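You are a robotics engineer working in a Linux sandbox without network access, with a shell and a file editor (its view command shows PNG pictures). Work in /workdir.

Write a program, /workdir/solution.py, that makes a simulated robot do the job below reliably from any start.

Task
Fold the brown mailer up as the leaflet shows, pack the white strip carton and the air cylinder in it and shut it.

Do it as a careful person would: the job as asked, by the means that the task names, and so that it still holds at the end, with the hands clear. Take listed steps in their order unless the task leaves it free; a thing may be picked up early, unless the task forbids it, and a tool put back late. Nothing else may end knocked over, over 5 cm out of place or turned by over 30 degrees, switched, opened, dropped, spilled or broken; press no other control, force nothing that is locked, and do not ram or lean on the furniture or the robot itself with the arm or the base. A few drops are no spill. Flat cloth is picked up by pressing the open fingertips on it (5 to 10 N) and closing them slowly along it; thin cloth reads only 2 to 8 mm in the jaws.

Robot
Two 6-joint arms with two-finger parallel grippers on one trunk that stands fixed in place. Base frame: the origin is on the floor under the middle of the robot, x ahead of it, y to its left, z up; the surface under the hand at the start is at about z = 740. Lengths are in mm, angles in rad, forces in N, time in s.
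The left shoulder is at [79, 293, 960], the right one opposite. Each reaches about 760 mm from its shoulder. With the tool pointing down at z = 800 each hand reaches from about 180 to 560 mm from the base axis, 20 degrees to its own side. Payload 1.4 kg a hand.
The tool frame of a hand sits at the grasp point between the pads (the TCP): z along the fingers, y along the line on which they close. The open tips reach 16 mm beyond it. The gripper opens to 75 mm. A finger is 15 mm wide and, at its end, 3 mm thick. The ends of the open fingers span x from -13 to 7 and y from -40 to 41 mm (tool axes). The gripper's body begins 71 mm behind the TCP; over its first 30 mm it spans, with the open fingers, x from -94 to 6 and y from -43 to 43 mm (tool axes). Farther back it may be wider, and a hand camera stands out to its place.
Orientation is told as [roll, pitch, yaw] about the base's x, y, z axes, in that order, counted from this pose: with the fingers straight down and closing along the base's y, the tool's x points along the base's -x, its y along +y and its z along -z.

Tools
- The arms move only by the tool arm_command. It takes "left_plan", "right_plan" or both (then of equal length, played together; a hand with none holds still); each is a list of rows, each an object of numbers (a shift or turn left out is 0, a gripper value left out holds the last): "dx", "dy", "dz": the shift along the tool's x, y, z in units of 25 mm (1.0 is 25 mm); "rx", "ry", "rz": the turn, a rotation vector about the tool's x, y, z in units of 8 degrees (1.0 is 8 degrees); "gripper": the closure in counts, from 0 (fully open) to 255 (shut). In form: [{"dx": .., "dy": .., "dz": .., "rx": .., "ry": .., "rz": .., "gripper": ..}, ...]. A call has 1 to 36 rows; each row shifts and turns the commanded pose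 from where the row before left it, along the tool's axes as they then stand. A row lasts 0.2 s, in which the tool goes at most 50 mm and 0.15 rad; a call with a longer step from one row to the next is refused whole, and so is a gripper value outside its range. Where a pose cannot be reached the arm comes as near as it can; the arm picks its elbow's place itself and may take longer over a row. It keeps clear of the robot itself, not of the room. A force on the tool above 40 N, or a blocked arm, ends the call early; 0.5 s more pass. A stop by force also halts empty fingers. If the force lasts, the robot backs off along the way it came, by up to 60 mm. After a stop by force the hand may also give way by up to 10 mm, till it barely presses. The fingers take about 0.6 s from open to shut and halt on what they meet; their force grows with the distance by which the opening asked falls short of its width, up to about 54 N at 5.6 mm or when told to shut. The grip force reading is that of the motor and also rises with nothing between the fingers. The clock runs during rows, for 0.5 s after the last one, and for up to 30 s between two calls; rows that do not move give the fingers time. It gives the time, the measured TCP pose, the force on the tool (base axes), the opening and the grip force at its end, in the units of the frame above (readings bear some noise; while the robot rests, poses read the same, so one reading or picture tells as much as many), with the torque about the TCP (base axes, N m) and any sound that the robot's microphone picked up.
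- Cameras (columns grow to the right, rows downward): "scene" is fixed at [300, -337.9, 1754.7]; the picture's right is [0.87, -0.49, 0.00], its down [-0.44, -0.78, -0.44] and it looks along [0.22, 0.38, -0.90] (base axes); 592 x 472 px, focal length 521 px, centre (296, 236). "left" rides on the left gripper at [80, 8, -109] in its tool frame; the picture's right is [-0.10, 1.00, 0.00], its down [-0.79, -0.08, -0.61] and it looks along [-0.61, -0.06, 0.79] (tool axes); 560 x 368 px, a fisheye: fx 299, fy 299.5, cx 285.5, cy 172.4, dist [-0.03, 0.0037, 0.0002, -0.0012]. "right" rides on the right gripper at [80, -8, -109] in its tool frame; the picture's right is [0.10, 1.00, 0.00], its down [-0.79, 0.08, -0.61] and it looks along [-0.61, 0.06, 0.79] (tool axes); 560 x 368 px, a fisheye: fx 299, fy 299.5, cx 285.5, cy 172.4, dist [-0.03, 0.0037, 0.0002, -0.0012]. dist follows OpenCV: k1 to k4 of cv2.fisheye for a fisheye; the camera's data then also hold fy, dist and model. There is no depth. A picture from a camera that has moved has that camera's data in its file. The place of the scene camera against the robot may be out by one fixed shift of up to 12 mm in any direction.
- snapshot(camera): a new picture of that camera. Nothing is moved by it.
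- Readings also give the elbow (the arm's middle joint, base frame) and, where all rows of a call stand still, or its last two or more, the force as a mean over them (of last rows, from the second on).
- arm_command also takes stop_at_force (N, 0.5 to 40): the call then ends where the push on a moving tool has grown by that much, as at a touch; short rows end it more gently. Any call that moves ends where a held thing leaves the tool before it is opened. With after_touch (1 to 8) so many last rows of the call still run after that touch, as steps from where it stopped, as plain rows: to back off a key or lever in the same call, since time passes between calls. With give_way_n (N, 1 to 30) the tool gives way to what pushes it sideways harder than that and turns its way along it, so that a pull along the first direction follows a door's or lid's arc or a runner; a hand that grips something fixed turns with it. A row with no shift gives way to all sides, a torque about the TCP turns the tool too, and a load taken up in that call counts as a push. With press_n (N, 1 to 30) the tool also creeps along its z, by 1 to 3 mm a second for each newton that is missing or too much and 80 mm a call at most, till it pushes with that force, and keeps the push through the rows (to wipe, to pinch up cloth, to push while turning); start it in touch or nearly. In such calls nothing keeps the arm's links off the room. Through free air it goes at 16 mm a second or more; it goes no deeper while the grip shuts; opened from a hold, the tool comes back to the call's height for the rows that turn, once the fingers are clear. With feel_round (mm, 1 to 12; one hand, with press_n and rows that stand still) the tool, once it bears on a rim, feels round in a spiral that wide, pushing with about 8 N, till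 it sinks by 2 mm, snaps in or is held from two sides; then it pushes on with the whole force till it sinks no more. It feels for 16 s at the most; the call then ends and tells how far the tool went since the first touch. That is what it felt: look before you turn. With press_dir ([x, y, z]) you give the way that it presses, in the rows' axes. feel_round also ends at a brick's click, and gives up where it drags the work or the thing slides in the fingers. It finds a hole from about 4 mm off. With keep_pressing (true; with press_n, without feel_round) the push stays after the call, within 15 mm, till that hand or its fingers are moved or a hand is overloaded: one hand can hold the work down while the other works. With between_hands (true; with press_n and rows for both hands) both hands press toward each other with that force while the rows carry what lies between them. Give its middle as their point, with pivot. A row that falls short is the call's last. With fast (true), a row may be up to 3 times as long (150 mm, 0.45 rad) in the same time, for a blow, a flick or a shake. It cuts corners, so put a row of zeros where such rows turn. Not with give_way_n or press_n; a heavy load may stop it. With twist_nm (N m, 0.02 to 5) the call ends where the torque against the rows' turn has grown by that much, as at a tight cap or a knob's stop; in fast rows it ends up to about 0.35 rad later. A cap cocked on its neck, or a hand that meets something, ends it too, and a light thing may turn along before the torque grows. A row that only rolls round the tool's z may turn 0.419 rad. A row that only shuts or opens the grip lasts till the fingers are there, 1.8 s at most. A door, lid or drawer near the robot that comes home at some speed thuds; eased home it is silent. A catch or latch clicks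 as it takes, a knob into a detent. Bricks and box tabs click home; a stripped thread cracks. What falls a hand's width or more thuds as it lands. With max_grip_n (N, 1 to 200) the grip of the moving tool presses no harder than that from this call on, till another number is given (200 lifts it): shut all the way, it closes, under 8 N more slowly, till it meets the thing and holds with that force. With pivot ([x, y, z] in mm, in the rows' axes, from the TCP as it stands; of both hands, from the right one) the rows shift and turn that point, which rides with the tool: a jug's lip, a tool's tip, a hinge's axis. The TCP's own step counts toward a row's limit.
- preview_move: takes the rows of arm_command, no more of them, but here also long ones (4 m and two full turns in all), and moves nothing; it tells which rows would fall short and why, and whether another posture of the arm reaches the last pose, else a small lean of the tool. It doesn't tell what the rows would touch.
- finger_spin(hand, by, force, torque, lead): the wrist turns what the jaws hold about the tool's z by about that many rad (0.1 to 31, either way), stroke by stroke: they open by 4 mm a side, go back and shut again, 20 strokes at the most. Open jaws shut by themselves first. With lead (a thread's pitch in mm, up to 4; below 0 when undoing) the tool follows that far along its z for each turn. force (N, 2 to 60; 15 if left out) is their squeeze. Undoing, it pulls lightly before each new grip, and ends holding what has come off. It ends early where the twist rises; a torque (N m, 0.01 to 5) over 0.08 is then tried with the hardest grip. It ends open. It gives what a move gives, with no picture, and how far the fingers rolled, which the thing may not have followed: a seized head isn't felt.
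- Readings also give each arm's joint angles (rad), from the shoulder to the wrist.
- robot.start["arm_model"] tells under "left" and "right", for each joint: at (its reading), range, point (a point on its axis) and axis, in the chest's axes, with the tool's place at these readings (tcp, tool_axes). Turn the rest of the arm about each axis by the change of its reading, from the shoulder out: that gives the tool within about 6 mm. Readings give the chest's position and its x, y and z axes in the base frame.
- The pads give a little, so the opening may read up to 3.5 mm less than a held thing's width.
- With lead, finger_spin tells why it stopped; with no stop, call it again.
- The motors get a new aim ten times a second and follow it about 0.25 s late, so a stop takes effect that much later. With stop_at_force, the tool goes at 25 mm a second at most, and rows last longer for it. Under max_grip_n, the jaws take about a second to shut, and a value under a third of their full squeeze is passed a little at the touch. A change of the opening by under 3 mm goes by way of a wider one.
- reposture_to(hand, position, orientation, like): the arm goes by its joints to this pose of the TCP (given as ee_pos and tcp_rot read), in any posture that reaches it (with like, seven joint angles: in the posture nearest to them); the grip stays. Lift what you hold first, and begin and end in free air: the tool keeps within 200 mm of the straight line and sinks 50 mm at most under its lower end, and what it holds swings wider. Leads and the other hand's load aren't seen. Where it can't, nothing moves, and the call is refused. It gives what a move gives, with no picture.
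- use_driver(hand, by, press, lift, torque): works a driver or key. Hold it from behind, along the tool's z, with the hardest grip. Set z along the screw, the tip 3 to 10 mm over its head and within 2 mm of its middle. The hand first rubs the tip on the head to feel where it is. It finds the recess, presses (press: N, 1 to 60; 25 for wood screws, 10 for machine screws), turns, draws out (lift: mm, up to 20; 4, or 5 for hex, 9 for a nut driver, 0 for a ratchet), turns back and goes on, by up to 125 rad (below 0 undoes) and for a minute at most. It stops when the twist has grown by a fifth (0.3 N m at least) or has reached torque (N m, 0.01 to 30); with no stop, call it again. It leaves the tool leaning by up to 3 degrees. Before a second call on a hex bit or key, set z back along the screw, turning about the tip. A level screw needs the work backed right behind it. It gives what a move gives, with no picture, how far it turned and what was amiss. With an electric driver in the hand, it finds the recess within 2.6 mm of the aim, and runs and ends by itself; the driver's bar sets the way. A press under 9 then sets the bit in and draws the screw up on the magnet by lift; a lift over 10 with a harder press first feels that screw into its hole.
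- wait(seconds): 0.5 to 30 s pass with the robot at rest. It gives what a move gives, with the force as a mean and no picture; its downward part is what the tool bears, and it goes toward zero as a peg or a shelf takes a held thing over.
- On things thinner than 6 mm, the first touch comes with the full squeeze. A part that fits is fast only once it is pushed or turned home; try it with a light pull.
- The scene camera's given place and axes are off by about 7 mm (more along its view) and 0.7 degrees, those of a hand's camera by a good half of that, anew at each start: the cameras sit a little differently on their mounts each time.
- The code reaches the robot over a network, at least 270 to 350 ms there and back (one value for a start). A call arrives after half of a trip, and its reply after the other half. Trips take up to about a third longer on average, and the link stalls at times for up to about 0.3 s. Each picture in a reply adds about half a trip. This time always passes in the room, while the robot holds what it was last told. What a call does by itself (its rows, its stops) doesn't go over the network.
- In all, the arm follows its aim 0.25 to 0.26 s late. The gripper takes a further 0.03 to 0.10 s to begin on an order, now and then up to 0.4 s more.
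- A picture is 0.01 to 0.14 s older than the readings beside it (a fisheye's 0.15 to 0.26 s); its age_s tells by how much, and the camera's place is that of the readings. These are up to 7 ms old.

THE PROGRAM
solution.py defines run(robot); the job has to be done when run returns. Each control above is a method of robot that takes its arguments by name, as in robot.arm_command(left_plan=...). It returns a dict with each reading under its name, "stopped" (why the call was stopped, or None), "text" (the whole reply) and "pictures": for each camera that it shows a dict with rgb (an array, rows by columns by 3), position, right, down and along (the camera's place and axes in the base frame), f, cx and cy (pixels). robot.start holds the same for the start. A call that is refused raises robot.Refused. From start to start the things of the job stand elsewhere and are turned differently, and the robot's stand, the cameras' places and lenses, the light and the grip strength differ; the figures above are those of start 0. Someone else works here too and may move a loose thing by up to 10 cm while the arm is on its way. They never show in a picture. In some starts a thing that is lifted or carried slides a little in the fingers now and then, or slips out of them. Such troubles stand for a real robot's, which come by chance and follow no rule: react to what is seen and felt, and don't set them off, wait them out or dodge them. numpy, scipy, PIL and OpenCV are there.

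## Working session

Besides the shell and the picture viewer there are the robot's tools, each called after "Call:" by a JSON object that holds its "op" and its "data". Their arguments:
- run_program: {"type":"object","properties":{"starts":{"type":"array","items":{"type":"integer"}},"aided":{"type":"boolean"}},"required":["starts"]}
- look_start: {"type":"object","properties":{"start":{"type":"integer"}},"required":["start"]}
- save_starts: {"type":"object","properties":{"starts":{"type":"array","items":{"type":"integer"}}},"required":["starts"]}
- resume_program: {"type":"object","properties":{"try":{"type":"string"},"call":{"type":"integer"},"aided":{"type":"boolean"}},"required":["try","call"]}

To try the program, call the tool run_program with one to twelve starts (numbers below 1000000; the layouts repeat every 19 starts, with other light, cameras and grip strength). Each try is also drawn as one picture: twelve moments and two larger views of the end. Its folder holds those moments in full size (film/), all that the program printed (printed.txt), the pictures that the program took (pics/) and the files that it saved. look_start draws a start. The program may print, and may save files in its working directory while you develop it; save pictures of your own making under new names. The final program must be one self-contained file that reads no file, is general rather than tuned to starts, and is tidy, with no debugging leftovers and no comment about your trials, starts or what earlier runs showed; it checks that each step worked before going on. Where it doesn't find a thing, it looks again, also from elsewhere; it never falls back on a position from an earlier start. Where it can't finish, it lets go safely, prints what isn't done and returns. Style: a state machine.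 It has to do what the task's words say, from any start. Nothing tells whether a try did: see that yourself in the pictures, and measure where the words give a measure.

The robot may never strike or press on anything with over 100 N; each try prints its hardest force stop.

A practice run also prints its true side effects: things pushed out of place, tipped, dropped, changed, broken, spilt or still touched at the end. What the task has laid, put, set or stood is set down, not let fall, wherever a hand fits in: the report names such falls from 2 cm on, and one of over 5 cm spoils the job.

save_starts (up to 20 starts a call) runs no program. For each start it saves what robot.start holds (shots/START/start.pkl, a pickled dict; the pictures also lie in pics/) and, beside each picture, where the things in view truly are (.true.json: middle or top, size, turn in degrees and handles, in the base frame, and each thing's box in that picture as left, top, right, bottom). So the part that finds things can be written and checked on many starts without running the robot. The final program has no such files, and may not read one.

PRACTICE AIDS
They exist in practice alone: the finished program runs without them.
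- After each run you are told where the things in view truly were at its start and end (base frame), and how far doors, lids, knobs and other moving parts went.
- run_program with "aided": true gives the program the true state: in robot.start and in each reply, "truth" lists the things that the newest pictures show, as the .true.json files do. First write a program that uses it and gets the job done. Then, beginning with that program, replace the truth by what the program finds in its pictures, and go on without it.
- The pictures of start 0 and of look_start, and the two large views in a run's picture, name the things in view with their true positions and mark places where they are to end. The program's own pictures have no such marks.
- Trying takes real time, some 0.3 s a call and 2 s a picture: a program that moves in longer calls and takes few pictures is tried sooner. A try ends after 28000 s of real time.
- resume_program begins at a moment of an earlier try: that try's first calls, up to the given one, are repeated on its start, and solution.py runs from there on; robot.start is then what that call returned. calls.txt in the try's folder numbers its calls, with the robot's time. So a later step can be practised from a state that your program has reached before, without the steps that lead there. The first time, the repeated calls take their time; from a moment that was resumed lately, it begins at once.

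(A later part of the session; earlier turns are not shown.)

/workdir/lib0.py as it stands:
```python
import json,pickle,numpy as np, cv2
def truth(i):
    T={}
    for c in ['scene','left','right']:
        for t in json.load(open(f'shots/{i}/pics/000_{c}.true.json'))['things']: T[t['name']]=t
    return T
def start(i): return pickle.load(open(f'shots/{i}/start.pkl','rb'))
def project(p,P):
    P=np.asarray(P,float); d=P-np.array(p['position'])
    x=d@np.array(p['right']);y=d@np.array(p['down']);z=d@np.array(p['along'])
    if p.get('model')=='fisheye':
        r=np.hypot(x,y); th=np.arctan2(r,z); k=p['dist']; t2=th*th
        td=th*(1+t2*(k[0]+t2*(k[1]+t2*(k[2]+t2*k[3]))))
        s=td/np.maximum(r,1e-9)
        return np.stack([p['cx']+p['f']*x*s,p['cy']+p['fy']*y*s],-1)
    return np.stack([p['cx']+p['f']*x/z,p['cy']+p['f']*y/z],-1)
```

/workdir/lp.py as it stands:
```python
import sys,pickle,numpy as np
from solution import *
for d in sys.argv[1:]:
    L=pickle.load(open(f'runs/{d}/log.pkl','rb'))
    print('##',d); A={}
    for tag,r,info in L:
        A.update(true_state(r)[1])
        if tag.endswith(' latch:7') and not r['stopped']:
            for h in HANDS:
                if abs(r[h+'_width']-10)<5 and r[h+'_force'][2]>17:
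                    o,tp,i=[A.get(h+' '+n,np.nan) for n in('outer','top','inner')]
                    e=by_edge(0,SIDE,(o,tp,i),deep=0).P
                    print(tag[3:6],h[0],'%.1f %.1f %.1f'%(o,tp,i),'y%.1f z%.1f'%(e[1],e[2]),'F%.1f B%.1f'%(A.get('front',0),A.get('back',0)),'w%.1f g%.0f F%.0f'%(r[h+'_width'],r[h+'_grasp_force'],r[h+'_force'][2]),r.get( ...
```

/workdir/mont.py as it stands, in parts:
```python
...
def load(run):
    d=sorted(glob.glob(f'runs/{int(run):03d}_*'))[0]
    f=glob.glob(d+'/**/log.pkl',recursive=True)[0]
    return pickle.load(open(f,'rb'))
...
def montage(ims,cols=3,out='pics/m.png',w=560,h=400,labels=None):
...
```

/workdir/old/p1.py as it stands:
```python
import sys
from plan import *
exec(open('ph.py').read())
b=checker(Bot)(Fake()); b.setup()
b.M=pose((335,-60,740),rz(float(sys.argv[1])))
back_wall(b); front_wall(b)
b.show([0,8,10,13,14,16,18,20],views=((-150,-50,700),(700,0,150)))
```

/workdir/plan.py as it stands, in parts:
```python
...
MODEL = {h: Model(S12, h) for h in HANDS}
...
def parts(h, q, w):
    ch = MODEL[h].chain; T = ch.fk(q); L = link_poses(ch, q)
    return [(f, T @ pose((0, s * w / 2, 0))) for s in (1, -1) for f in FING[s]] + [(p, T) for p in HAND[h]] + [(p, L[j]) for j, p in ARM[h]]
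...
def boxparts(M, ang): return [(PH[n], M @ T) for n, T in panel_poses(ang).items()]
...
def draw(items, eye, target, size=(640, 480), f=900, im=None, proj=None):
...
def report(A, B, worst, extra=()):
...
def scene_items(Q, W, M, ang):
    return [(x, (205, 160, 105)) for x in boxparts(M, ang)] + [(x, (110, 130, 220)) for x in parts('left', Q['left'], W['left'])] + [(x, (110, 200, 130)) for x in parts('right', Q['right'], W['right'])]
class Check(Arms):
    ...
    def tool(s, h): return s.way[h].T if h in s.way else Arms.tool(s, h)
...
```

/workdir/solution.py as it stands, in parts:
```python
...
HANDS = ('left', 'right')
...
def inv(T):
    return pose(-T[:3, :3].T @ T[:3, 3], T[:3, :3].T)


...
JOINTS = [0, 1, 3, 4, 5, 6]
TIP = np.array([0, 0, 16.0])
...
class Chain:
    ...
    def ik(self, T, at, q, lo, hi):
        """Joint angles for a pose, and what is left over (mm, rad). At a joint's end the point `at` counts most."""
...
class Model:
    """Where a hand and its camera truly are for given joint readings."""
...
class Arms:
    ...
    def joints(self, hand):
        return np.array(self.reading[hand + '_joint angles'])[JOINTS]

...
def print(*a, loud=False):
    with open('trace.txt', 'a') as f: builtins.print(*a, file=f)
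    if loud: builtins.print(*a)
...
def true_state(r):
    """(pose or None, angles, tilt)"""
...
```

```bash
cd /workdir && rm -f trace.txt && sed -i 's/^for d in sys.argv/from builtins import print\nfor d in sys.argv/' lp.py && python3 lp.py 056_start{9,0,15,3,4,7,12} | cut -c1-120 | head -120
```

```text
## 056_start9
213 l 90.2 66.3 112.5 y95.9 z5.5 F82.5 B82.5 w10.2 g1 F22 
214 l 90.1 70.5 108.5 y95.9 z5.1 F82.8 B82.8 w10.1 g1 F28 
215 l 90.3 72.6 107.6 y97.1 z4.8 F83.1 B83.1 w8.9 g26 F27 
216 l 90.3 73.4 106.8 y97.1 z4.7 F83.1 B83.1 w8.9 g25 F32 
217 l 90.0 83.1 96.9 y96.6 z3.6 F83.6 B83.6 w10.9 g1 F31 click, click
330 r 89.6 82.6 97.8 y97.1 z3.7 F84.1 B84.1 w10.4 g1 F22 click, click
## 056_start0
211 l 90.1 64.5 114.1 y95.8 z5.7 F82.5 B82.3 w10.3 g0 F19 
212 l 90.0 68.5 110.3 y95.8 z5.3 F82.7 B82.6 w10.2 g1 F27 
213 l 90.0 70.2 109.9 y97.1 z5.1 F82.9 B82.9 w8.7 g23 F26 
214 l 90.0 70.4 109.7 y97.1 z5.1 F82.9 B82.9 w8.7 g23 F29 
215 l 90.0 69.3 109.2 y95.4 z5.2 F82.9 B82.9 w10.7 g1 F31 
258 l 90.1 66.4 111.7 y95.1 z5.5 F82.4 B82.5 w10.8 g2 F23 
259 l 90.2 69.0 109.3 y95.2 z5.2 F82.6 B82.8 w10.8 g2 F28 
260 l 90.4 69.4 110.6 y97.0 z5.1 F82.7 B82.9 w8.7 g26 F27 
261 l 90.4 69.5 110.5 y97.0 z5.1 F82.7 B82.9 w8.7 g27 F32 
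262 l 90.1 69.2 109.4 y95.5 z5.2 F82.8 B82.9 w10.8 g1 F31 
## 056_start15
226 l 90.0 73.2 106.2 y96.2 z4.8 F83.1 B83.1 w10.3 g1 F18 
227 l 90.1 79.8 99.9 y96.4 z4.0 F83.5 B83.5 w10.3 g1 F24 click, click
344 r 89.6 82.7 97.7 y97.1 z3.7 F83.7 B83.8 w10.3 g1 F20 click, click
## 056_start3
232 l 90.4 59.0 119.3 y95.7 z6.3 F82.0 B82.0 w10.6 g2 F18 
233 l 90.2 62.9 116.4 y96.6 z5.9 F82.2 B82.2 w10.2 g0 F24 
234 l 90.1 65.9 114.0 y97.1 z5.6 F82.5 B82.5 w8.8 g31 F22 
235 l 90.1 66.1 113.8 y97.1 z5.5 F82.6 B82.6 w8.8 g30 F25 
236 l 90.1 67.1 112.5 y96.7 z5.4 F82.7 B82.7 w10.4 g0 F26 
281 l 90.1 63.7 115.1 y96.0 z5.8 F82.1 B82.3 w10.3 g1 F22 
282 l 90.1 65.8 113.3 y96.2 z5.6 F82.3 B82.5 w10.3 g1 F27 
283 l 90.2 67.0 113.0 y97.1 z5.4 F82.4 B82.7 w8.6 g24 F26 
284 l 90.3 67.0 112.9 y97.0 z5.4 F82.5 B82.7 w8.6 g23 F30 
285 l 90.1 69.2 109.4 y95.5 z5.2 F82.6 B82.8 w11.1 g0 F28 
328 l 90.1 68.1 110.3 y95.4 z5.3 F82.6 B82.6 w10.8 g1 F21 
329 l 90.1 69.2 109.2 y95.3 z5.2 F82.8 B82.8 w10.9 g1 F29 
330 l 90.3 70.9 109.2 y97.1 z5.0 F83.0 B83.0 w8.8 g24 F27 
331 l 90.3 71.6 108.5 y97.0 z4.9 F83.0 B83.0 w8.8 g24 F30 
332 l 89.9 82.0 98.2 y96.9 z3.8 F83.5 B83.5 w10.6 g0 F29 click, click
## 056_start4
210 l 90.4 56.0 120.6 y94.1 z6.6 F81.6 B81.6 w11.6 g4 F18 
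215 l 90.3 59.9 118.3 y95.6 z6.2 F81.9 B82.2 w10.4 g1 F20 
216 l 90.1 63.3 115.1 y95.6 z5.9 F82.0 B82.3 w10.5 g1 F26 
217 l 90.2 64.7 115.1 y97.0 z5.7 F82.2 B82.5 w8.8 g20 F26 
218 l 90.2 65.1 114.8 y97.1 z5.6 F82.3 B82.5 w8.8 g20 F30 
219 l 90.0 68.2 111.0 y96.2 z5.3 F82.5 B82.7 w10.6 g2 F28 
260 l 90.2 63.3 115.6 y96.1 z5.8 F82.3 B82.3 w10.3 g2 F18 
261 l 90.0 67.2 111.8 y96.1 z5.4 F82.6 B82.6 w10.5 g1 F25 
262 l 90.0 71.3 108.1 y96.3 z5.0 F82.9 B82.9 w10.0 g1 F29 
263 l 90.1 73.1 107.1 y97.1 z4.8 F83.1 B83.1 w8.9 g21 F29 
264 l 90.1 74.1 106.1 y97.1 z4.7 F83.2 B83.2 w8.9 g21 F35 
265 l 90.1 84.6 95.3 y96.5 z3.4 F83.7 B83.7 w11.7 g1 F30 click, click
359 r 90.4 58.8 119.8 y96.0 z6.3 F87.1 B87.2 w11.1 g1 F17 
360 r 90.4 59.7 119.8 y97.0 z6.2 F87.1 B87.2 w9.2 g23 F17 
361 r 90.4 59.9 119.6 y96.9 z6.2 F87.0 B87.2 w9.1 g23 F23 
362 r 90.4 61.0 118.5 y96.9 z6.1 F83.6 B87.2 w11.2 g2 F25 
408 r 89.9 69.5 109.1 y95.5 z5.2 F84.0 B86.9 w11.1 g1 F21 
409 r 90.0 71.3 108.8 y97.1 z5.0 F84.0 B86.9 w9.2 g19 F22 
410 r 89.9 72.6 107.5 y97.0 z4.8 F84.0 B86.9 w9.2 g18 F25 
411 r 90.2 69.1 109.3 y95.3 z5.2 F84.0 B86.9 w11.1 g1 F26 
## 056_start7
244 l 90.2 64.2 114.8 y96.2 z5.7 F82.6 B82.3 w10.4 g1 F19 
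245 l 90.2 69.6 109.7 y96.3 z5.1 F82.8 B82.7 w10.4 g2 F25 
246 l 90.1 75.9 103.9 y96.6 z4.4 F83.1 B83.1 w10.1 g0 F28 
247 l 90.3 79.3 101.1 y97.1 z4.0 F83.6 B83.6 w8.7 g27 F29 
248 l 90.3 79.6 100.8 y97.1 z4.0 F83.6 B83.6 w8.7 g27 F31 click, click
## 056_start12
224 l 90.3 60.5 117.9 y95.7 z6.1 F82.0 B82.2 w10.6 g1 F20 
225 l 90.4 60.9 118.8 y97.1 z6.1 F82.0 B82.3 w9.2 g18 F20 
226 l 90.4 60.9 118.7 y97.0 z6.1 F82.0 B82.3 w9.1 g17 F24 
227 l 90.4 59.3 119.4 y96.1 z6.2 F81.9 B82.3 w10.7 g4 F26 
270 l 90.0 65.5 112.7 y95.3 z5.7 F82.4 B82.4 w10.4 g1 F23 
271 l 90.0 69.3 109.2 y95.4 z5.2 F82.7 B82.7 w10.5 g1 F29 
272 l 90.5 68.6 110.1 y95.6 z5.2 F82.8 B82.9 w9.8 g24 F29 
273 l 90.4 68.6 110.3 y95.9 z5.2 F82.8 B82.9 w9.7 g23 F34 
274 l 90.2 69.0 109.5 y95.4 z5.2 F82.9 B83.0 w11.1 g1 F34 
315 l 90.1 65.4 113.1 y95.6 z5.6 F82.3 B82.5 w10.6 g1 F23 
316 l 90.1 68.4 110.5 y95.9 z5.3 F82.5 B82.7 w10.6 g1 F27 
317 l 90.4 69.5 110.5 y97.0 z5.1 F82.6 B82.9 w8.6 g20 F28 
318 l 90.3 69.8 110.2 y97.0 z5.1 F82.7 B82.9 w8.6 g20 F35 
319 l 90.2 69.0 109.7 y95.6 z5.2 F82.7 B82.9 w11.3 g2 F35 
```

```bash
cd /workdir && cat plan.py p1.py p7.py; grep -n "def lean" -A8 src/a_geo.py; grep -n "def aim" -A5 src/a_geo.py
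```

```text
"""Offline geometry: hand, arm, body and box shapes, clearances and drawings."""
import glob, re, sys, pickle
from lib0 import truth, start
SRC = ''.join(open(f).read() for f in sorted(glob.glob('/workdir/src/[a-y]_*.py')))
exec(compile(re.sub(r'#@ (.*)', r'self.arms.hint(\1)', SRC), 'src', 'exec'))
from scipy.spatial import ConvexHull
np.set_printoptions(linewidth=200, suppress=True, precision=1)
def boxpts(x, y, z): return [(a, b, c) for a in x for b in y for c in z]
def cyl(a, b, r, n=10):
    a, b = np.array(a, float), np.array(b, float); d = unit(b - a); u = unit(np.cross(d, [.3, .5, .8])); v = np.cross(d, u)
    return [p + r * (math.cos(t) * u + math.sin(t) * v) for p in (a, b) for t in np.arange(n) * 2 * math.pi / n]
class Hull:
    def __init__(s, pts, name, step=6):
        s.name = name; s.V = np.array(pts, float); H = ConvexHull(s.V); s.eq = np.unique(H.equations.round(6), axis=0); s.tri = H.simplices; s.n = H.equations[:, :3]
        E = {tuple(sorted((t[i], t[(i + 1) % 3]))) for t in H.simplices for i in range(3)}
        s.S = np.vstack([np.linspace(s.V[a], s.V[b], 2 + int(np.linalg.norm(s.V[a] - s.V[b]) / step)) for a, b in E])
        s.c = s.V.mean(0); s.r = np.linalg.norm(s.V - s.c, axis=1).max()
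    def sd(s, P): return (P @ s.eq[:, :3].T + s.eq[:, 3]).max(1)
def dist(A, TA, B, TB, far=40):
    X = inv(TA) @ TB
    if np.linalg.norm(apply(X, B.c) - A.c) - A.r - B.r > far: return far
    return min(A.sd(apply(X, B.S)).min(), B.sd(apply(inv(X), A.S)).min(), far)
def sect(z, x0, t): return boxpts((x0, 6.5), (0, t), (z,))
F1 = sect(16, -8, 3) + sect(-4, -31, 7) + sect(-16, -46, 10.5)
F2 = sect(-16, -46, 10.5) + sect(-45, -84, 24) + sect(-56, -92, 26)
flip = lambda P: [(x, -y, z) for x, y, z in P]
FING = {1: [Hull(F1, 'tip+', 3), Hull(F2, 'finger+')], -1: [Hull(flip(F1), 'tip-', 3), Hull(flip(F2), 'finger-')]}
def handparts(s):
    return [Hull(boxpts((-94, 6), (-44, 44), (-82, -56)), 'body'), Hull(cyl((-45, 0, -82), (-45, 0, -190), 30), 'motor', 10),
            Hull(cyl((-15, 0, -120), (75, 8 * s, -120), 6), 'stalk'), Hull(boxpts((70, 96), (8 * s - 11, 8 * s + 11), (-130, -104)), 'cam')]
HAND = {'left': handparts(1), 'right': handparts(-1)}
S12 = start(12)
MODEL = {h: Model(S12, h) for h in HANDS}
for h in HANDS: MODEL[h].error = np.zeros(24)
def link_poses(ch, q):
    R, t = np.eye(3), np.zeros(3); out = []
    for p, a, d in zip(ch.points, ch.axes, q - ch.q0):
        S = rot(a * d); t = t + R @ (p - S @ p); R = R @ S; out.append(pose(t, R))
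    return out
def armparts(ch):
    p, a = ch.points, ch.axes; up = a[5]; c = p[5] + up * ((p[4] - p[5]) @ up); out = unit(p[4] - c)
    return [(1, Hull(cyl(p[1], p[2], 36), 'upper', 20)), (2, Hull(cyl(p[2] + [0, 0, 55], p[3], 32), 'fore', 20)),
            (3, Hull(cyl(p[3] - 36 * a[3], p[3] + 36 * a[3], 32), 'wrist', 12)), (3, Hull(cyl(p[4], p[4] + 56 * out, 30), 'yawmotor', 12)), (2, Hull(cyl(p[2] - 50 * a[2], p[2] + 50 * a[2], 45), 'elbow', 20))]
ARM = {h: armparts(MODEL[h].chain) for h in HANDS}
BODY = [Hull(boxpts((-40, 158), (-400, 400), (838, 868)), 'bar', 15)]
def parts(h, q, w):
    ch = MODEL[h].chain; T = ch.fk(q); L = link_poses(ch, q)
    return [(f, T @ pose((0, s * w / 2, 0))) for s in (1, -1) for f in FING[s]] + [(p, T) for p in HAND[h]] + [(p, L[j]) for j, p in ARM[h]]
PH = {n: Hull([(x, y, z) for x, y in v[3] for z in (0, CARD)], n, 5) for n, v in PANELS.items()}
def boxparts(M, ang): return [(PH[n], M @ T) for n, T in panel_poses(ang).items()]
def nearest(A, B, skip=lambda a, b: False):
    return min([(round(float(dist(a, Ta, b, Tb)), 1), a.name, b.name) for a, Ta in A for b, Tb in B if not skip(a.name, b.name)], default=(99, '', ''))
def lowest(A, skip=('tip+', 'tip-')): return min((round(float(apply(T, a.V)[:, 2].min() - 740), 1), a.name) for a, T in A if a.name not in skip)
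def draw(items, eye, target, size=(640, 480), f=900, im=None, proj=None):
    if proj is None:
        eye = np.array(eye, float); z = unit(np.array(target) - eye); x = unit(np.cross(z, [0, 0, 1]) if abs(z[2]) < .999 else [0, -1, 0]); C = inv(pose(eye, np.array([x, np.cross(z, x), z]).T))
        pic = dict(f=f, cx=size[0] / 2, cy=size[1] / 2)
    else: C, pic = proj
    col = np.full((size[1], size[0], 3), 235, np.uint8); zb = np.full((size[1], size[0]), 1e9)
    for (H, T), c in items:
        V = apply(C @ T, H.V)
        if V[:, 2].min() < 20: continue
        uv = lens(pic, V)
        for t, n in zip(H.tri, H.n):
            n = (C @ T)[:3, :3] @ n
            if n @ V[t[0]] > 0: continue
            x0, y0 = np.maximum(uv[t].min(0).astype(int), 0); x1, y1 = np.minimum(uv[t].max(0).astype(int) + 2, size)
            if x1 <= x0 or y1 <= y0: continue
            m = np.zeros((y1 - y0, x1 - x0), np.uint8); cv2.fillConvexPoly(m, ((uv[t] - [x0, y0]) * 16).astype(np.int32), 1, 8, 4)
            ys, xs = np.nonzero(m); ys += y0; xs += x0
            if not len(ys): continue
            d = np.clip((n @ V[t[0]]) / (n[0] * (xs - pic['cx']) / pic['f'] + n[1] * (ys - pic['cy']) / pic['f'] + n[2] - 1e-9), V[t, 2].min(), V[t, 2].max())
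            k = d < zb[ys, xs]; zb[ys[k], xs[k]] = d[k]; col[ys[k], xs[k]] = np.array(c) * (.55 + .45 * abs(n @ unit([.4, -.5, -.8])))
    return col


OBS = [(Hull(p, n, 15), np.eye(4)) for n, p in dict(tray=boxpts((150, 470), (-520, -340), (740, 778)), gauges=boxpts((370, 545), (-600, -397), (740, 825)),
    board=[(x, y, z) for x in (135, 555) for y, z in ((600, 740), (610, 740), (478, 1005), (486, 1005))],
    leaflet=[(x, y, z) for y in (-215, 205) for x, z in ((578, 740), (780, 740), (700, 1005))], leaflet2=[(x, y, z) for y in (-260, 260) for x, z in ((615, 740), (780, 740), (735, 1005))]).items()]
class Fake:
    """Ideal robot for dry runs."""
    Refused = Exception
    def __init__(s, i=12):
        s.start = dict(start(i)); s.r = dict(s.start); s.r['stopped'] = None
    def arm_command(s, **k): return s.r
    def wait(s, seconds): s.r['time_s'] += seconds + .4; return s.r
    def snapshot(s, camera): return s.r
def report(A, B, worst, extra=()):
    res = {'hands': nearest(A['left'], A['right'])}
    for h in HANDS:
        res[h[0] + '-bar'] = nearest([x for x in A[h] if x[0].name != 'upper'], [(BODY[0], np.eye(4))]); res[h[0] + '-tab'] = lowest(A[h])
        res[h[0] + '-box'] = nearest([x for x in A[h] if not x[0].name.startswith('tip')], B)
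        res[h[0] + '-tip'] = nearest([x for x in A[h] if x[0].name.startswith('tip')], [b for b in B if b[0].name != 'base'])
        if extra: res[h[0] + '-obs'] = nearest(A[h], extra)
    for key, v in res.items():
        if key not in worst or v < worst[key]: worst[key] = v
LIM = {'hands': 25, 'bar': 25, 'tab': 7, 'box': 6, 'obs': 20, 'tip': -5, 'cmd': 12}
def worst_text(worst): return ['%s=%.0f(%s)' % (k, v[0], '/'.join(v[1:])) for k, v in worst.items() if v[0] < LIM[k.split('-')[-1]]]
def scene_items(Q, W, M, ang):
    return [(x, (205, 160, 105)) for x in boxparts(M, ang)] + [(x, (110, 130, 220)) for x in parts('left', Q['left'], W['left'])] + [(x, (110, 200, 130)) for x in parts('right', Q['right'], W['right'])]
class Check(Arms):
    def setup(s, job):
        s.job = job
        for h in HANDS: s.model[h].error = np.zeros(24); s.sync(h)
        s.ang = {}; s.next = None; s.w = {h: 75. for h in HANDS}; s.frames = []; s.boxM = None; s.nextM = None; s.quiet = False; s.obs = OBS; s.miss = {}
    def hint(s, M=None, later=None, **a):
        if later is not None: s.later = later
        if later is not None and M is None: return
        s.next = {**(s.next or s.ang), **{k.replace('_', ' '): v for k, v in a.items()}}; s.nextM = M
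    def tool(s, h): return s.way[h].T if h in s.way else Arms.tool(s, h)
    def anchor(s): pass
    def width(s, h): return getattr(s, 'fake_width', {}).get(h) or max(s.w[h], 3)
    def missed(s, h, miss):
        if miss[0] > 1.5 or miss[1] > .02: s.miss[h] = max(s.miss.get(h, (0, 0)), (round(miss[0]), round(math.degrees(miss[1]))))
    def go(s, paths, step=35, turn=0.12, rest=0, **o):
        f = sys._getframe(1)
        while f.f_code.co_name in ('move', 'travel', 'firmly', 'press'): f = f.f_back
        tag = '%s:%d' % (f.f_code.co_name[:9], f.f_lineno - f.f_code.co_firstlineno)
        s.miss = {}; P = s.rows(paths, step, turn)
        n = max(len(p) for p in P.values()); a0 = s.ang; a1 = s.next or a0; s.next = None
        M0 = s.job.box; M1 = s.nextM if s.nextM is not None else M0; s.nextM = None
        worst = {}; qs = {h: [s.q[h]] for h in P}
        for k in range(n):
            for h, p in P.items():
                s.way[h], s.q[h], s.asked[h] = p[k]; qs[h].append(s.q[h])
                if s.way[h].width is not None: s.w[h] = s.way[h].width
            f = (k + 1) / n; ang = {x: a0.get(x, 0) + f * (a1[x] - a0.get(x, 0)) for x in a1}; M = blend(M0, M1, f)
            if s.quiet or (k % 2 and k < n - 1): continue
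            report({h: parts(h, s.q[h], s.w[h]) for h in HANDS}, boxparts(M, ang), worst, s.obs)
            C = {h: parts(h, s.model[h].chain.ik(s.asked[h], TIP, s.q[h], -9, 9)[0], s.w[h]) for h in HANDS}
            worst['cmd'] = min(worst.get('cmd', (99,)), nearest(C['left'], C['right']))
        s.ang = a1; s.robot.r['time_s'] += (n + rest) * .2 + .9
        s.frames.append((tag, dict(s.q), dict(s.w), M1, a1))
        if s.quiet: return
        out = worst_text(worst) + ['MISS %s %s' % x for x in s.miss.items()]
        for h in P:
            c = s.model[h].chain; Q = np.array(qs[h]); m = np.minimum(Q - c.lo, c.hi - Q).min(0)
            if m.min() < .2: out.append('%s-q%d=%.2f' % (h[0], m.argmin() + 1, m.min()))
            if np.abs(np.diff(Q, axis=0)).max() > .3: out.append('%s-jump=%.2f' % (h[0], np.abs(np.diff(Q, axis=0)).max()))
        if out or VERBOSE: print('%2d %5.1f %-12s' % (len(s.frames) - 1, s.robot.r['time_s'], tag), *out)
    def show(s, sel, views=((-500, 0, 500),), cols=4, size=(450, 340), f=620):
        from mont import montage
        ims = []; L = []
        for i in sel:
            tag, Q, W, M, ang = s.frames[i]
            for v in views:
                c = M[:3, 3] + [0, 0, 70]; ims.append(draw(scene_items(Q, W, M, ang), c + v, c, size, f)); L.append('%d %s' % (i, tag))
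        montage(ims, cols, w=size[0], h=size[1], labels=L)
VERBOSE = False
def dry(box, i=12, **angles):
    job = Job(Fake(i)); job.arms.__class__ = Check; job.arms.way = {}; job.arms.setup(job); job.box = on_table(*box); job.see = lambda angles=(), *a, **k: job.angles.update(angles); job.check_pinch = lambda h: None; job.look_at = lambda name, *a, **k: job.items[name]
    job.arms.ang = {k.replace('_', ' '): v for k, v in angles.items()}; job.angles = dict(job.arms.ang)
    for n, t in (('carton', 'white strip carton'), ('cylinder', 'air cylinder')): t = truth(i)[t]; job.items[n] = on_table(*t['centre'][:2], t['yaw'])
    return job
def play(job, state, last=None):
    while state and state != last and hasattr(job, state.split()[0]):
        print('==', state, '%.0f' % job.arms.robot.r['time_s']); state = getattr(job, state.split()[0])(*state.split()[1:])
from plan import *
j=dry((370,15,0),back=88,front=88,lid=5,left_front_ear=90,left_back_ear=90,right_front_ear=90,right_back_ear=90,left_outer=90,left_top=90,left_inner=90,right_outer=90,right_top=90,right_inner=90)
j.arms.quiet=True; j.move({h: j.rise(h) for h in HANDS}); j.arms.quiet=False
j.firmly=lambda h,w,**k: j.move({h:w},**k)
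play(j,'wing left')
print([(i,f[0]) for i,f in enumerate(j.arms.frames)])
j.arms.show(eval(sys.argv[1]),views=((-150,-480,130),),cols=4)
from plan import *
j=dry(SIDEWAYS)
j.arms.quiet=True; j.arms.go({h: [Way((330, 270, TABLE + 130), aim(), width=0).sided(h)] for h in HANDS}); j.arms.quiet=False
j.firmly=lambda h,w,**k: j.move({h:w},**k)
def sq(): j.angles.update(back=81,front=81)
play(j,'crease_back','square'); j.angles.update(back=67); play(j,'square','pack')
print([(i,f[0]) for i,f in enumerate(j.arms.frames) if f[0].startswith(('latch','roll'))])
pickle.dump(j.arms.frames,open('/tmp/fr.pkl','wb'))
117:def lean(deg, heading=0, tilt=0, back=0):
118-    """The same, with the hand then leant back toward -x and out toward +y."""
119-    return rx(-deg) @ ry(-back) @ aim(heading, tilt)
120-
121-
122-def lens(picture, P):
123-    """Pixels of points given in the camera's own axes."""
124-    x, y, z = P[..., 0], P[..., 1], P[..., 2]
125-    if picture.get('model') == 'fisheye':
112:def aim(heading=0, tilt=0, roll=0):
113-    """A hand's orientation: turned by heading, the fingers swung forward by tilt and to the left by roll."""
114-    return rz(heading) @ ry(-tilt) @ rx(roll) @ DOWN
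115-
116-
117-def lean(deg, heading=0, tilt=0, back=0):
```

```bash
cd /workdir && cat > ck.py <<'E'
"""clearances at logged calls: ck.py RUN calls [view]"""
from plan import *
import solution
from mont import montage
L=pickle.load(open(f'runs/{sys.argv[1]}/log.pkl','rb')); sel=eval('['+sys.argv[2]+']'); views=eval(sys.argv[3]) if len(sys.argv)>3 else ((-150,-480,130),)
A={}; M=None; ims=[]; lab=[]
for n,(tag,r,info) in enumerate(L):
    m,a,t=solution.true_state(r); A.update(a); M=m if m is not None else M
    if n in sel:
        Q={};W={}
        for h in HANDS:
            mod=Model(L[0][1],h); mod.error=info['err'][h]; q=np.array(r[h+'_joint angles'])[JOINTS]
            T=inv(info['G'])@mod.tool(q); Q[h]=MODEL[h].chain.ik(T,TIP,q,-9,9)[0]; W[h]=r[h+'_width']
        w={}; report({h:parts(h,Q[h],W[h]) for h in HANDS},boxparts(M,A),w); print(tag,*['%s=%.0f(%s)'%(k,v[0],'/'.join(v[1:])) for k,v in w.items() if v[0]<25])
        for v in views:
            c=M[:3,3]+[0,0,110]; ims.append(draw(scene_items(Q,W,M,A),c+v,c,(450,340),560)); lab.append(tag)
montage(ims,4,w=450,h=340,labels=lab)
E
python3 ck.py 056_start9 371,372,373,386 '((-150,-480,130),(-20,0,600))'; grep -n "transfer:8\|transfer:16" runs/056_start15/trace.txt | cut -c1-130
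```

```text
go 371 transfer:8 r-box=-9(yawmotor/flap) r-tip=12(tip-/lid)
go 372 transfer:16 r-box=-13(yawmotor/flap) r-tip=7(tip-/lid)
go 373 transfer:17 r-box=-7(yawmotor/flap) r-tip=17(tip-/lid)
go 386 transfer:16 l-box=4(finger-/front) l-tip=10(tip-/front)
54:44 transfer:8 r(-68,-418,21)d(-3,1,-1)F(-0,-0,0)w44
55:45 transfer:16 r(-68,-418,7)d(-5,2,-0)F(-4,3,3)w44
79:65 transfer:8 l(274,176,21)d(-3,1,-0)F(0,-1,0)w32
80:66 transfer:16 l(274,176,7)d(-6,3,-1)F(-2,0,1)w32
423:358 transfer:8 r(0,0,24)d(18,18,25)F(-0,0,2)w45 M(379,16,0.0 t3 z5) B=84 lid=6
424:359 transfer:16 r(0,0,10)d(3,2,-0)F(-1,-1,1)w45 M(379,15,0.0 t0 z1) lid=-2
439:372 transfer:8 l(-17,0,24)d(-8,9,-7)F(-3,4,-1)w32 B=84 F=84
440:373 transfer:16 l(-17,0,10)d(-7,9,4)F(-1,-0,8)w32
```

View /workdir/pics/m.png

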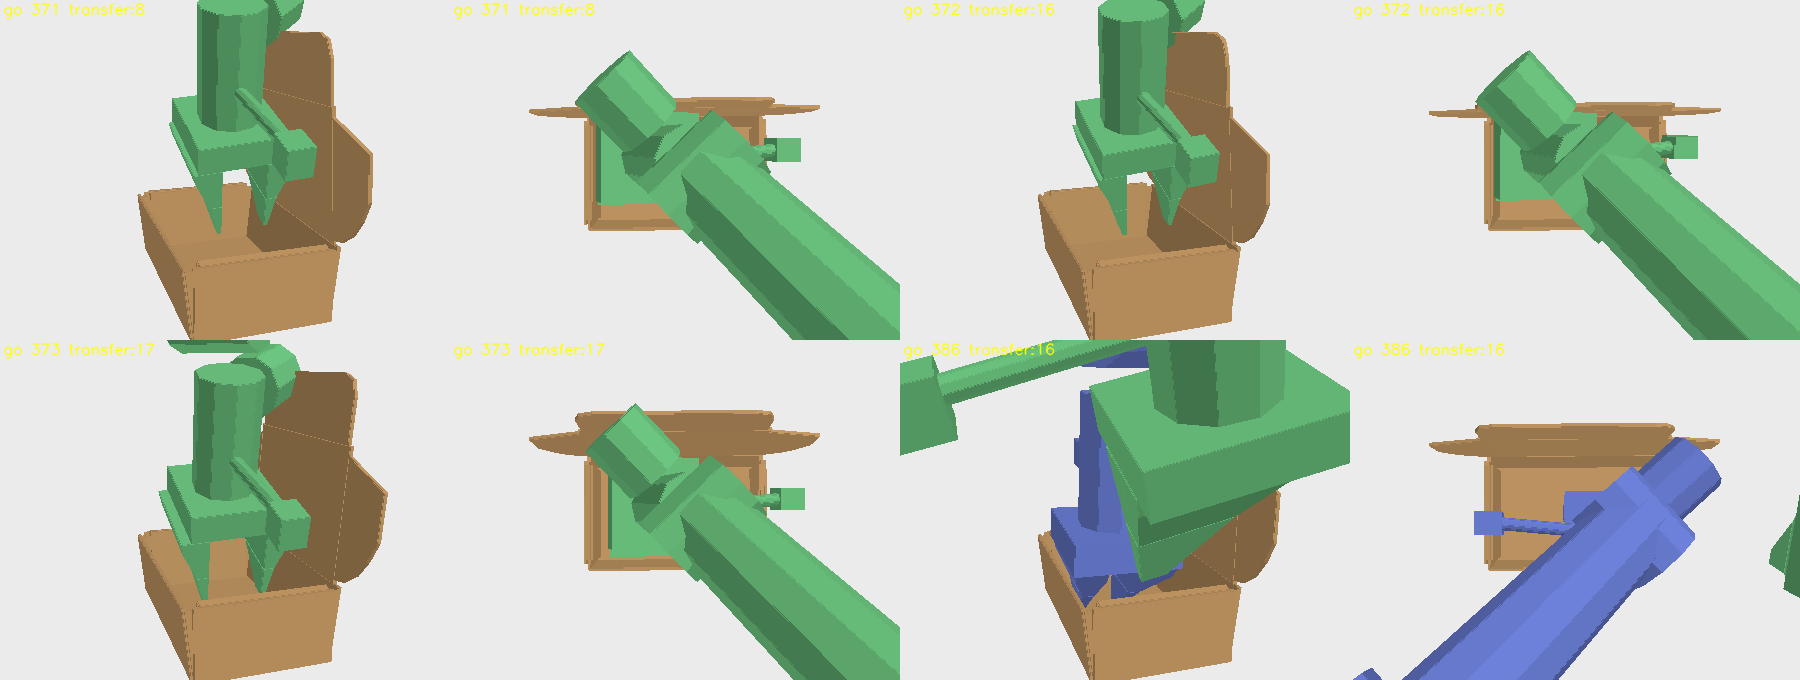

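```bash
cd /workdir && cat src/d_see.py
```

```text
# ---------------------------------------------------------------- the pictures

DESK = np.array([(x, y, TABLE) for x, y in [(260, -330), (420, -330), (570, -330), (570, 0), (570, 380), (420, 380), (260, 380), (260, 0)]])
FINGER_ENDS = np.array([[6, 39.3, 15.5], [6, -39.3, 15.5]])
HAND_BALLS = [(0, 38, 10, 12), (0, -38, 10, 12), (-15, 40, -22, 30), (-15, -40, -22, 30), (-15, 25, -65, 38), (-15, -25, -65, 38), (-68, 25, -65, 42),
              (-68, -25, -65, 42), (-45, 0, -120, 42), (-45, 0, -170, 42), (5, 0, -120, 16), (30, 0, -120, 16), (55, 0, -120, 16), (83, 0, -118, 27)]
# What is printed on each item's top: its size, its blue patches and its dark patches (x0, x1, y0, y1, depth of shade).
PRINTS = {'carton': ((148, 42), [(-75, -52, -23, 23, 1)],
                     [(-75, -52, -23, 23, .3), (-44, 67, 4, 14, .8), (-44, 26, -13, -7, .3), (35, 64, -17, -3, .8)]),
          'cylinder': ((90, 30), [(-33, -25, -4, 4, 1), (25, 33, -4, 4, 1)],
                       [(-46, 46, -16, 16, .2), (-20, 20, -7, 7, 0), (-17, 17, -4, 4, .35), (-46, -38, -16, 16, 1), (38, 46, -16, 16, 1)])}


def make_rims(step=6):
    """Points along the outline of each panel as the blank lies flat: panel number, place and outward normal."""
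    rims = []
    for k, (_, _, _, outline) in enumerate(PANELS.values()):
        corners = np.c_[outline, np.zeros(len(outline))]
        for a, b in zip(corners, np.roll(corners, -1, axis=0)):
            count = round(np.linalg.norm(b - a) / step)
            rims += [(k, a + (b - a) * (i + .5) / count, np.cross(unit(b - a), (0, 0, 1))) for i in range(count) if count > 1]
    return [np.array(column) for column in zip(*rims)]


RIM_PANEL, RIM_POINT, RIM_NORMAL = make_rims()


def placed(box, angles, panels, points):
    """Where points of the flat blank come to be, each on its panel."""
    T = (box @ np.array(list(panel_poses(angles).values())))[panels]
    return np.einsum('nij,nj->ni', T[:, :3, :3], points) + T[:, :3, 3]


def sample(image, uv):
    uv = uv.astype(np.float32)
    return cv2.remap(image, uv[..., 0], uv[..., 1], cv2.INTER_LINEAR)


def likeness(image, pattern, least):
    """Normalised correlation at each place, in which a contrast below `least` counts for little."""
    pattern = pattern - pattern.mean()
    mean = cv2.blur(image, pattern.shape[::-1])
    spread = np.maximum(cv2.blur(image * image, pattern.shape[::-1]) - mean * mean, 0) + least ** 2
    return np.maximum(cv2.filter2D(image, -1, pattern), 0) / np.sqrt(spread * pattern.size * (pattern ** 2).sum())


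def paint(size, patches, grain):
    x, y = np.meshgrid(*[(np.arange(4 * n) + .5 - 2 * n) * grain / 4 for n in 2 * (np.array(size) / grain / 2).astype(int) + 1])
    image = np.zeros(x.shape, np.float32)
    for x0, x1, y0, y1, shade in patches:
        image[(x0 < x) & (x < x1) & (y0 < y) & (y < y1)] = shade
    return cv2.resize(cv2.GaussianBlur(image, (0, 0), 6 / grain), None, fx=.25, fy=.25, interpolation=cv2.INTER_AREA)


class View:
    """A picture with its camera's pose. `card` is 1 where card shows, -1 where none does and 0 where that can't be told."""

    def __init__(self, picture, T, limbs):
        self.picture, self.T, self.shape = picture, T, picture['rgb'].shape[:2]
        hidden = np.zeros(self.shape, np.uint8)
        for *centre, radius in limbs:
            P = apply(inv(T), centre)
            if P[2] > 1.5 * radius:
                cv2.circle(hidden, lens(picture, P).astype(int).tolist(), int(picture['f'] * (radius + 6) / P[2]), 1, -1)
        self.free = hidden == 0
        rgb = picture['rgb'].astype(np.float32) + 1
        desk = rgb[(self.fill([self.pixels(DESK)]) > 0) & self.free]
        desk = desk if len(desk) > 5000 else rgb.reshape(-1, 3)
        desk = desk[desk[:, 0] > .6 * np.percentile(desk[:, 0], 85)]
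        warmth = np.log(desk[:, 0] / desk[:, 2])
        self.rgb = rgb / np.median(desk[warmth < np.percentile(warmth, 10) + .12], axis=0).astype(np.float32) + .04
        self.warmth = np.log(self.rgb[..., 0] / self.rgb[..., 2])
        card = np.clip((cv2.GaussianBlur(self.warmth, (0, 0), .7) - .2) / .12, -1, 1)
        self.card = card * (self.free & np.where(card > 0, self.rgb[..., 0] > .2, self.rgb.max(-1) > .5))

    def pixels(self, P):
        return lens(self.picture, apply(inv(self.T), P))

    def fill(self, polygons):
        mask = np.zeros(self.shape, np.uint8)
        for uv in polygons:
            cv2.fillPoly(mask, [np.clip(uv * 16, -1e5, 1e5).astype(np.int32)], 1, shift=4)
        return mask

    def cover(self, box, angles):
        """The mailer's silhouette."""
        uv = self.pixels(placed(box, angles, OUTLINE_PANEL, OUTLINE_POINT))
        return self.fill(np.split(uv, np.flatnonzero(np.diff(OUTLINE_PANEL)) + 1))

    def rim(self, box, angles):
        """The points that make up the silhouette: their panels, places, pixels and outward normals in the picture."""
        at = lambda shift: self.pixels(placed(box, angles, RIM_PANEL, RIM_POINT + shift))
        uv = at(0)
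        normal = (at(np.cross(RIM_NORMAL, (0, 0, 1))) - uv) @ [[0, -1], [1, 0]]
        normal *= (np.sign(((at(RIM_NORMAL) - uv) * normal).sum(1)) / (np.linalg.norm(normal, axis=1) + 1e-9))[:, None]
        face = (((at((0, 0, CARD)) - uv) * normal).sum(1) > 0)[:, None] * np.array([0, 0, CARD])
        uv = at(face)
        covered = sample(self.cover(box, angles), uv[:, None] + normal[:, None] * np.array([-4, 2.5, 5])[:, None])
        keep = (covered == (1, 0, 0)).all(1)
        return RIM_PANEL[keep], (RIM_POINT + face)[keep], uv[keep], normal[keep]

    def edges(self, box, angles, reach):
        """The same, with the pixels at which the card is seen to end, up to `reach` pixels away."""
        panels, points, uv, normal = self.rim(box, angles)
        if not len(uv):
            return panels, points, uv, normal
        steps = np.arange(-reach - 4, reach + 4.1, .5)
        line = uv[:, None] + normal[:, None] * steps[:, None]
        card, blue = sample(self.card, line), sample(np.ascontiguousarray(self.rgb[..., 2]), line)
        drop = ndimage.correlate1d(card, np.r_[np.ones(6), 0, -np.ones(6)] / 12)[:, 8:-8]
        i, j = np.arange(len(uv)), (drop - .1 * np.abs(steps[8:-8]) / reach).argmax(1) + 8
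        rise = np.maximum(np.diff(blue[i[:, None], j[:, None] + np.arange(-5, 6)]), 0) ** 2
        found = uv + normal * (steps[j] + rise @ np.arange(-2.25, 2.3, .5) / (rise.sum(1) + 1e-9))[:, None]
        keep = (card[i, j - 5] > .5) & (card[i, j + 5] < -.5) & (blue[i, j + 5] > 1.15 * blue[i, j - 5])
        return panels[keep], points[keep], found[keep], normal[keep]

    def search(self, layers, score, centre, reach, yaws, grain):
        """The pose on a level plane, near the centre, at which the score of the turned top view is highest."""
        half = int((reach + 80) / grain)
        steps = np.arange(-2 * half, 2 * half + 1) * grain / 2
        uv = self.pixels(np.dstack([*np.meshgrid(steps, steps), np.zeros((len(steps),) * 2)]) + centre)
        tops = [cv2.GaussianBlur(sample(layer.astype(np.float32), uv), (0, 0), .8) for layer in layers]
        near = np.hypot(*np.meshgrid(steps[::2], steps[::2])) < reach
        best = []
        for yaw in yaws:
            turn = 2 * rz(yaw)[:2, :2]
            warp = np.c_[turn, 2 * half - turn @ (half, half)]
            scores = near * score(*[cv2.warpAffine(top, warp, near.shape, flags=cv2.WARP_INVERSE_MAP | cv2.INTER_LINEAR) for top in tops])
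            _, value, _, at = cv2.minMaxLoc(scores)
            best.append((value, *(centre + rz(yaw) @ np.r_[np.subtract(at, half), 0] * grain)[:2], yaw))
        value, x, y, yaw = max(best)
        return value, on_table(x, y, yaw)

    def find_blank(self, grain=6):
        """The flat blank's rough pose, or None."""
        shape = np.zeros((91, 111), np.uint8)
        for _, _, _, outline in PANELS.values():
            cv2.fillPoly(shape, [(16 * (np.array(outline) / grain + (55, 45))).astype(np.int32)], 1, shift=4)
        pattern = 2 * shape.astype(np.float32) - cv2.dilate(shape, np.ones((9, 9)))
        score = lambda card: cv2.filter2D(card, -1, pattern / np.abs(pattern).sum(), borderType=cv2.BORDER_CONSTANT)
        value, T = self.search([self.card], score, (380, 0, TABLE), 480, range(0, 360, 4), grain)
        return T if value > .55 else None

    def find_item(self, name, near, reach, level=0):
        """How well the item's print is matched near a point of the table, and at which pose."""
        size, blue, dark = PRINTS[name]
        layers = [np.clip(-self.warmth - .08, 0, .6) * self.free, np.clip(1.2 - self.rgb[..., 2], 0, 1) * self.free]
        def best(centre, reach, yaws, grain):
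            patterns = [paint(size, patches, grain) for patches in (blue, dark)]
            score = lambda a, b: np.sqrt(likeness(a, patterns[0], .03) * likeness(b, patterns[1], .05))
            return self.search(layers, score, (*centre[:2], TABLE + level + ITEMS[name][2]), reach, yaws, grain)
        T = best(near, reach, range(0, 360, 10), 3)[1]
        return best(T[:3, 3], 8, yaw_of(T) + np.arange(-7.5, 7.6, 1.5), 1.25)

    def bare(self):
        """Where the picture shows bare table."""
        light = cv2.GaussianBlur(self.rgb.mean(-1), (0, 0), 1)
        rough = cv2.morphologyEx(light, cv2.MORPH_GRADIENT, np.ones((3, 3)))
        return ndimage.median_filter(self.free & (light > .6) & (rough < .07) & (cv2.blur(np.ptp(self.rgb, axis=-1), (3, 3)) < .12), 3)

    def finger_end(self, uv):
        """The pixel at which the dark finger ends that is expected near uv, or None."""
        x0, y0, zoom = int(uv[0]) - 28, int(uv[1]) - 24, 4
        grey = cv2.resize(self.rgb[y0:y0 + 60, x0:x0 + 56].max(-1), None, fx=zoom, fy=zoom, interpolation=cv2.INTER_CUBIC)
        dark, light = np.percentile(grey[-8 * zoom:], 10), np.percentile(grey[:30 * zoom], 20)
        for _ in range(2):
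            blobs = ndimage.label(grey < (dark + light) / 2)[0]
            if light < 1.5 * dark + .08 or not blobs[-1].any():
                return None
            ys, xs = np.nonzero(blobs == np.bincount(blobs[-1][blobs[-1] > 0]).argmax())
            top, xs = ys.min(), xs[ys < ys.min() + 3 * zoom]
            if top < 5 * zoom or np.ptp(xs) > 10 * zoom:
                return None
            light = np.median(grey[top - 4 * zoom:top - 2 * zoom, max(0, int(xs.mean()) - 3 * zoom):int(xs.mean()) + 3 * zoom])
        return np.array([x0 + (xs.mean() + .5) / zoom - .5, y0 + top / zoom - .5])


def make_outlines(step=30):
    points = [(k, (*p, CARD / 2)) for k, (_, _, _, outline) in enumerate(PANELS.values()) for a, b in zip(outline, outline[1:] + outline[:1])
              for p in np.linspace(a, b, math.ceil(math.dist(a, b) / step), endpoint=False)]
    return [np.array(column) for column in zip(*points)]


OUTLINE_PANEL, OUTLINE_POINT = make_outlines()


def settle(views, state, size, coarse=True):
    """Fits the mailer to the views. state(u) is its pose and its angles, where u is expected to lie within about 1 of zero.

    Gives u, its covariance, and the share of the visible outline that the picture bears out.
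    """
    u = np.zeros(size)
    if coarse:
        def overlap(v):
            return sum((view.card * view.cover(*state(v))).sum() for view in views) - 15 * v @ v
        best = overlap(u)
        for step in (1, .5, .25, .12):
            for _ in range(6):
                before = best
                for change in np.vstack([np.eye(size), -np.eye(size)]) * step:
                    value = overlap(u + change)
                    if value > best:
                        best, u = value, u + change
                if best == before:
                    break
    for reach in (10, 6, 4, 3):
        found = [(view, *view.edges(*state(u), reach)) for view in views]
        def misfit(v):
            box, angles = state(v)
            return np.concatenate([((view.pixels(placed(box, angles, panels, points)) - uv) * normal).sum(1)
                                   for view, panels, points, uv, normal in found])
        for _ in range(3):
            r = misfit(u)
            J = np.array([misfit(u + d) - r for d in 1e-3 * np.eye(size)]).T / 1e-3
            weight = .5 / (1 + (r / (reach / 4)) ** 2)
            covariance = np.linalg.inv(J.T * weight @ J + np.eye(size))
            u = u - covariance @ (J.T * weight @ r + u)
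    visible = sum((np.abs(sample(view.card, (uv + 3 * normal)[None])) > .5).sum() for view in views
                  for _, _, uv, normal in [view.rim(*state(u))] if len(uv))
    return u, covariance, (np.abs(r) < 1.5).sum() / max(visible, 30)


def sighting(view, box):
    """The flat blank's pose in the camera's axes and a square root of its weight, or None if it shows too little."""
    _, _, uv, normal = view.rim(box, {})
    if len(uv) < 40:
        return None
    card, centre = cv2.GaussianBlur(view.card, (0, 0), 3), np.array(view.shape[::-1]) / 2
    shifts = np.array([(x, y) for x in range(-54, 55, 3) for y in range(-54, 55, 3)])
    options = []
    for roll in range(-9, 10, 3):
        inside, outside = [centre + (uv + d * normal - centre) @ rz(roll)[:2, :2].T + shifts[:, None] for d in (-5, 5)]
        scores = (sample(card, inside) - sample(card, outside)).sum(1)
        options.append((scores.max(), roll, *shifts[scores.argmax()] / view.picture['f']))
    _, roll, right, down = max(options)
    X = pose(R=rot([-down, right, 0]) @ rz(roll)) @ inv(view.T) @ box
    sigma = np.array([20, 20, 20, .08, .08, .08])
    u, covariance, share = settle([view], lambda u: (view.T @ twist(u * sigma) @ X, {}), 6, coarse=False)
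    covariance = covariance * np.outer(sigma, sigma) + np.diag([.5, .5, .5, .002, .002, .002]) ** 2
    return (twist(u * sigma) @ X, np.linalg.cholesky(np.linalg.inv(covariance)).T) if share > .6 else None


class Eyes:
    """Takes pictures and finds out where the cameras and hands truly are."""

    def __init__(self, arms):
        self.arms = arms
        self.scene = cam_pose(arms.robot.start['pictures']['scene'])
        self.clutter = self.room = False
        self.wide = None

    def note_room(self, room):
        """Adds pixels of the scene camera that show the table, or the flat things of the job."""
        self.room = self.room | room
        self.wide = cv2.distanceTransform(np.uint8(self.room), cv2.DIST_L2, 3)

    def clear(self, P, margin=0):
        """Whether the scene camera has seen past these points, and so many pixels round them."""
        return sample(self.wide, lens(self.arms.robot.start['pictures']['scene'], apply(inv(self.scene), P))[None])[0] > margin + .5

    def risk(self, way):
        """How much of a hand would be low over the table where something may stand."""
        P = apply(way.T, [np.add(ball[:3], ball[3] * d) for ball in HAND_BALLS for d in np.vstack([np.eye(3), -np.eye(3)])])
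        return (np.clip(TABLE + 110 - P[:, 2], 0, 50) / 50) @ ~self.clear(P, 5)

    def limbs(self, hand):
        """Balls that cover an arm."""
        points = self.arms.model[hand].chain.frames(self.arms.joints(hand))[1]
        balls = [(*P, radius) for k, radius in ((1, 55), (2, 62), (3, 62), (4, 55)) for P in np.linspace(points[k], points[k + 1], 9)]
        return balls + [(*apply(self.arms.tool(hand), ball[:3]), ball[3]) for ball in HAND_BALLS]

    def look(self, camera):
        picture = self.arms.robot.snapshot(camera=camera)['pictures'][camera]
        limbs = [ball for h in HANDS if h != camera for ball in self.limbs(h)]
        if camera in HANDS:
            return View(picture, self.arms.tool(camera) @ self.arms.model[camera].camera(), limbs)
        view = View(picture, self.scene, limbs)
        view.card[self.clutter] = 0
        return view

    def calibrate(self, box, scene, shots):
        """Fits the errors of arms and cameras to views of the flat blank, (hand, joints, view) each. Gives the blank's pose."""
        models, given = self.arms.model, cam_pose(scene.picture)
        ends = {}
        for h in HANDS:
            views = [view for hand, _, view in shots if hand == h]
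            for k, uv in enumerate(lens(views[0].picture, apply(inv(models[h].lens), FINGER_ENDS))):
                found = [end for view in views for end in [view.finger_end(uv)] if end is not None]
                if found:
                    ends[h, k] = views[0].picture, np.median(found, axis=0)
        def unpack(u):
            errors = {h: ERROR_MEAN + ERROR_SIGMA * u[9 + 24 * k:33 + 24 * k] for k, h in enumerate(HANDS)}
            return box @ pose((50 * u[0], 50 * u[1], 0), rz(5 * u[2])), given @ twist(u[3:9] * [8, 8, 14, .012, .012, .012]), errors
        def misfit(u):
            blank, camera, errors = unpack(u)
            parts = [u] + [3 * (lens(picture, apply(inv(models[h].camera(errors[h])), FINGER_ENDS[k])) - uv) for (h, k), (picture, uv) in ends.items()]
            for h, q, load, (X, weight) in seen:
                E = inv(models[h].tool(q, errors[h], load) @ models[h].camera(errors[h]) if h else camera) @ blank @ inv(X)
                parts.append(weight @ np.r_[E[:3, 3], rotvec(E[:3, :3])])
            return np.concatenate(parts)
        u = np.zeros(57)
        for _ in range(2):
            seen = [(h, q, h and models[h].load(q), found) for h, q, view in [(None, None, scene)] + shots
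                    for found in [sighting(view, unpack(u)[0])] if found]
            fit = least_squares(misfit, u, loss='soft_l1', f_scale=2, ftol=1e-3)
            u = fit.x
            blank, scene.T, errors = unpack(u)
            for h, q, view in shots:
                view.T = models[h].tool(q, errors[h]) @ models[h].camera(errors[h])
        counts = [sum(s[0] == h for s in seen) for h in (None, *HANDS)]
        #% print('calibrate', counts, len(ends), 'cost %.0f' % fit.cost, 'prior %.0f' % (u @ u), 'worst %.1f' % np.abs(fit.fun[57:]).max())
        if counts[0] < 1 or min(counts[1:]) < 4 or fit.cost > 150:
            return None
        self.scene = scene.T
        self.clutter = cv2.dilate(((scene.card > 0) > cv2.dilate(scene.cover(blank, {}), np.ones((9, 9)))).astype(np.uint8), np.ones((5, 5))) > 0
        for h in HANDS:
            models[h].error = errors[h]
            self.arms.sync(h)
        return blank
```

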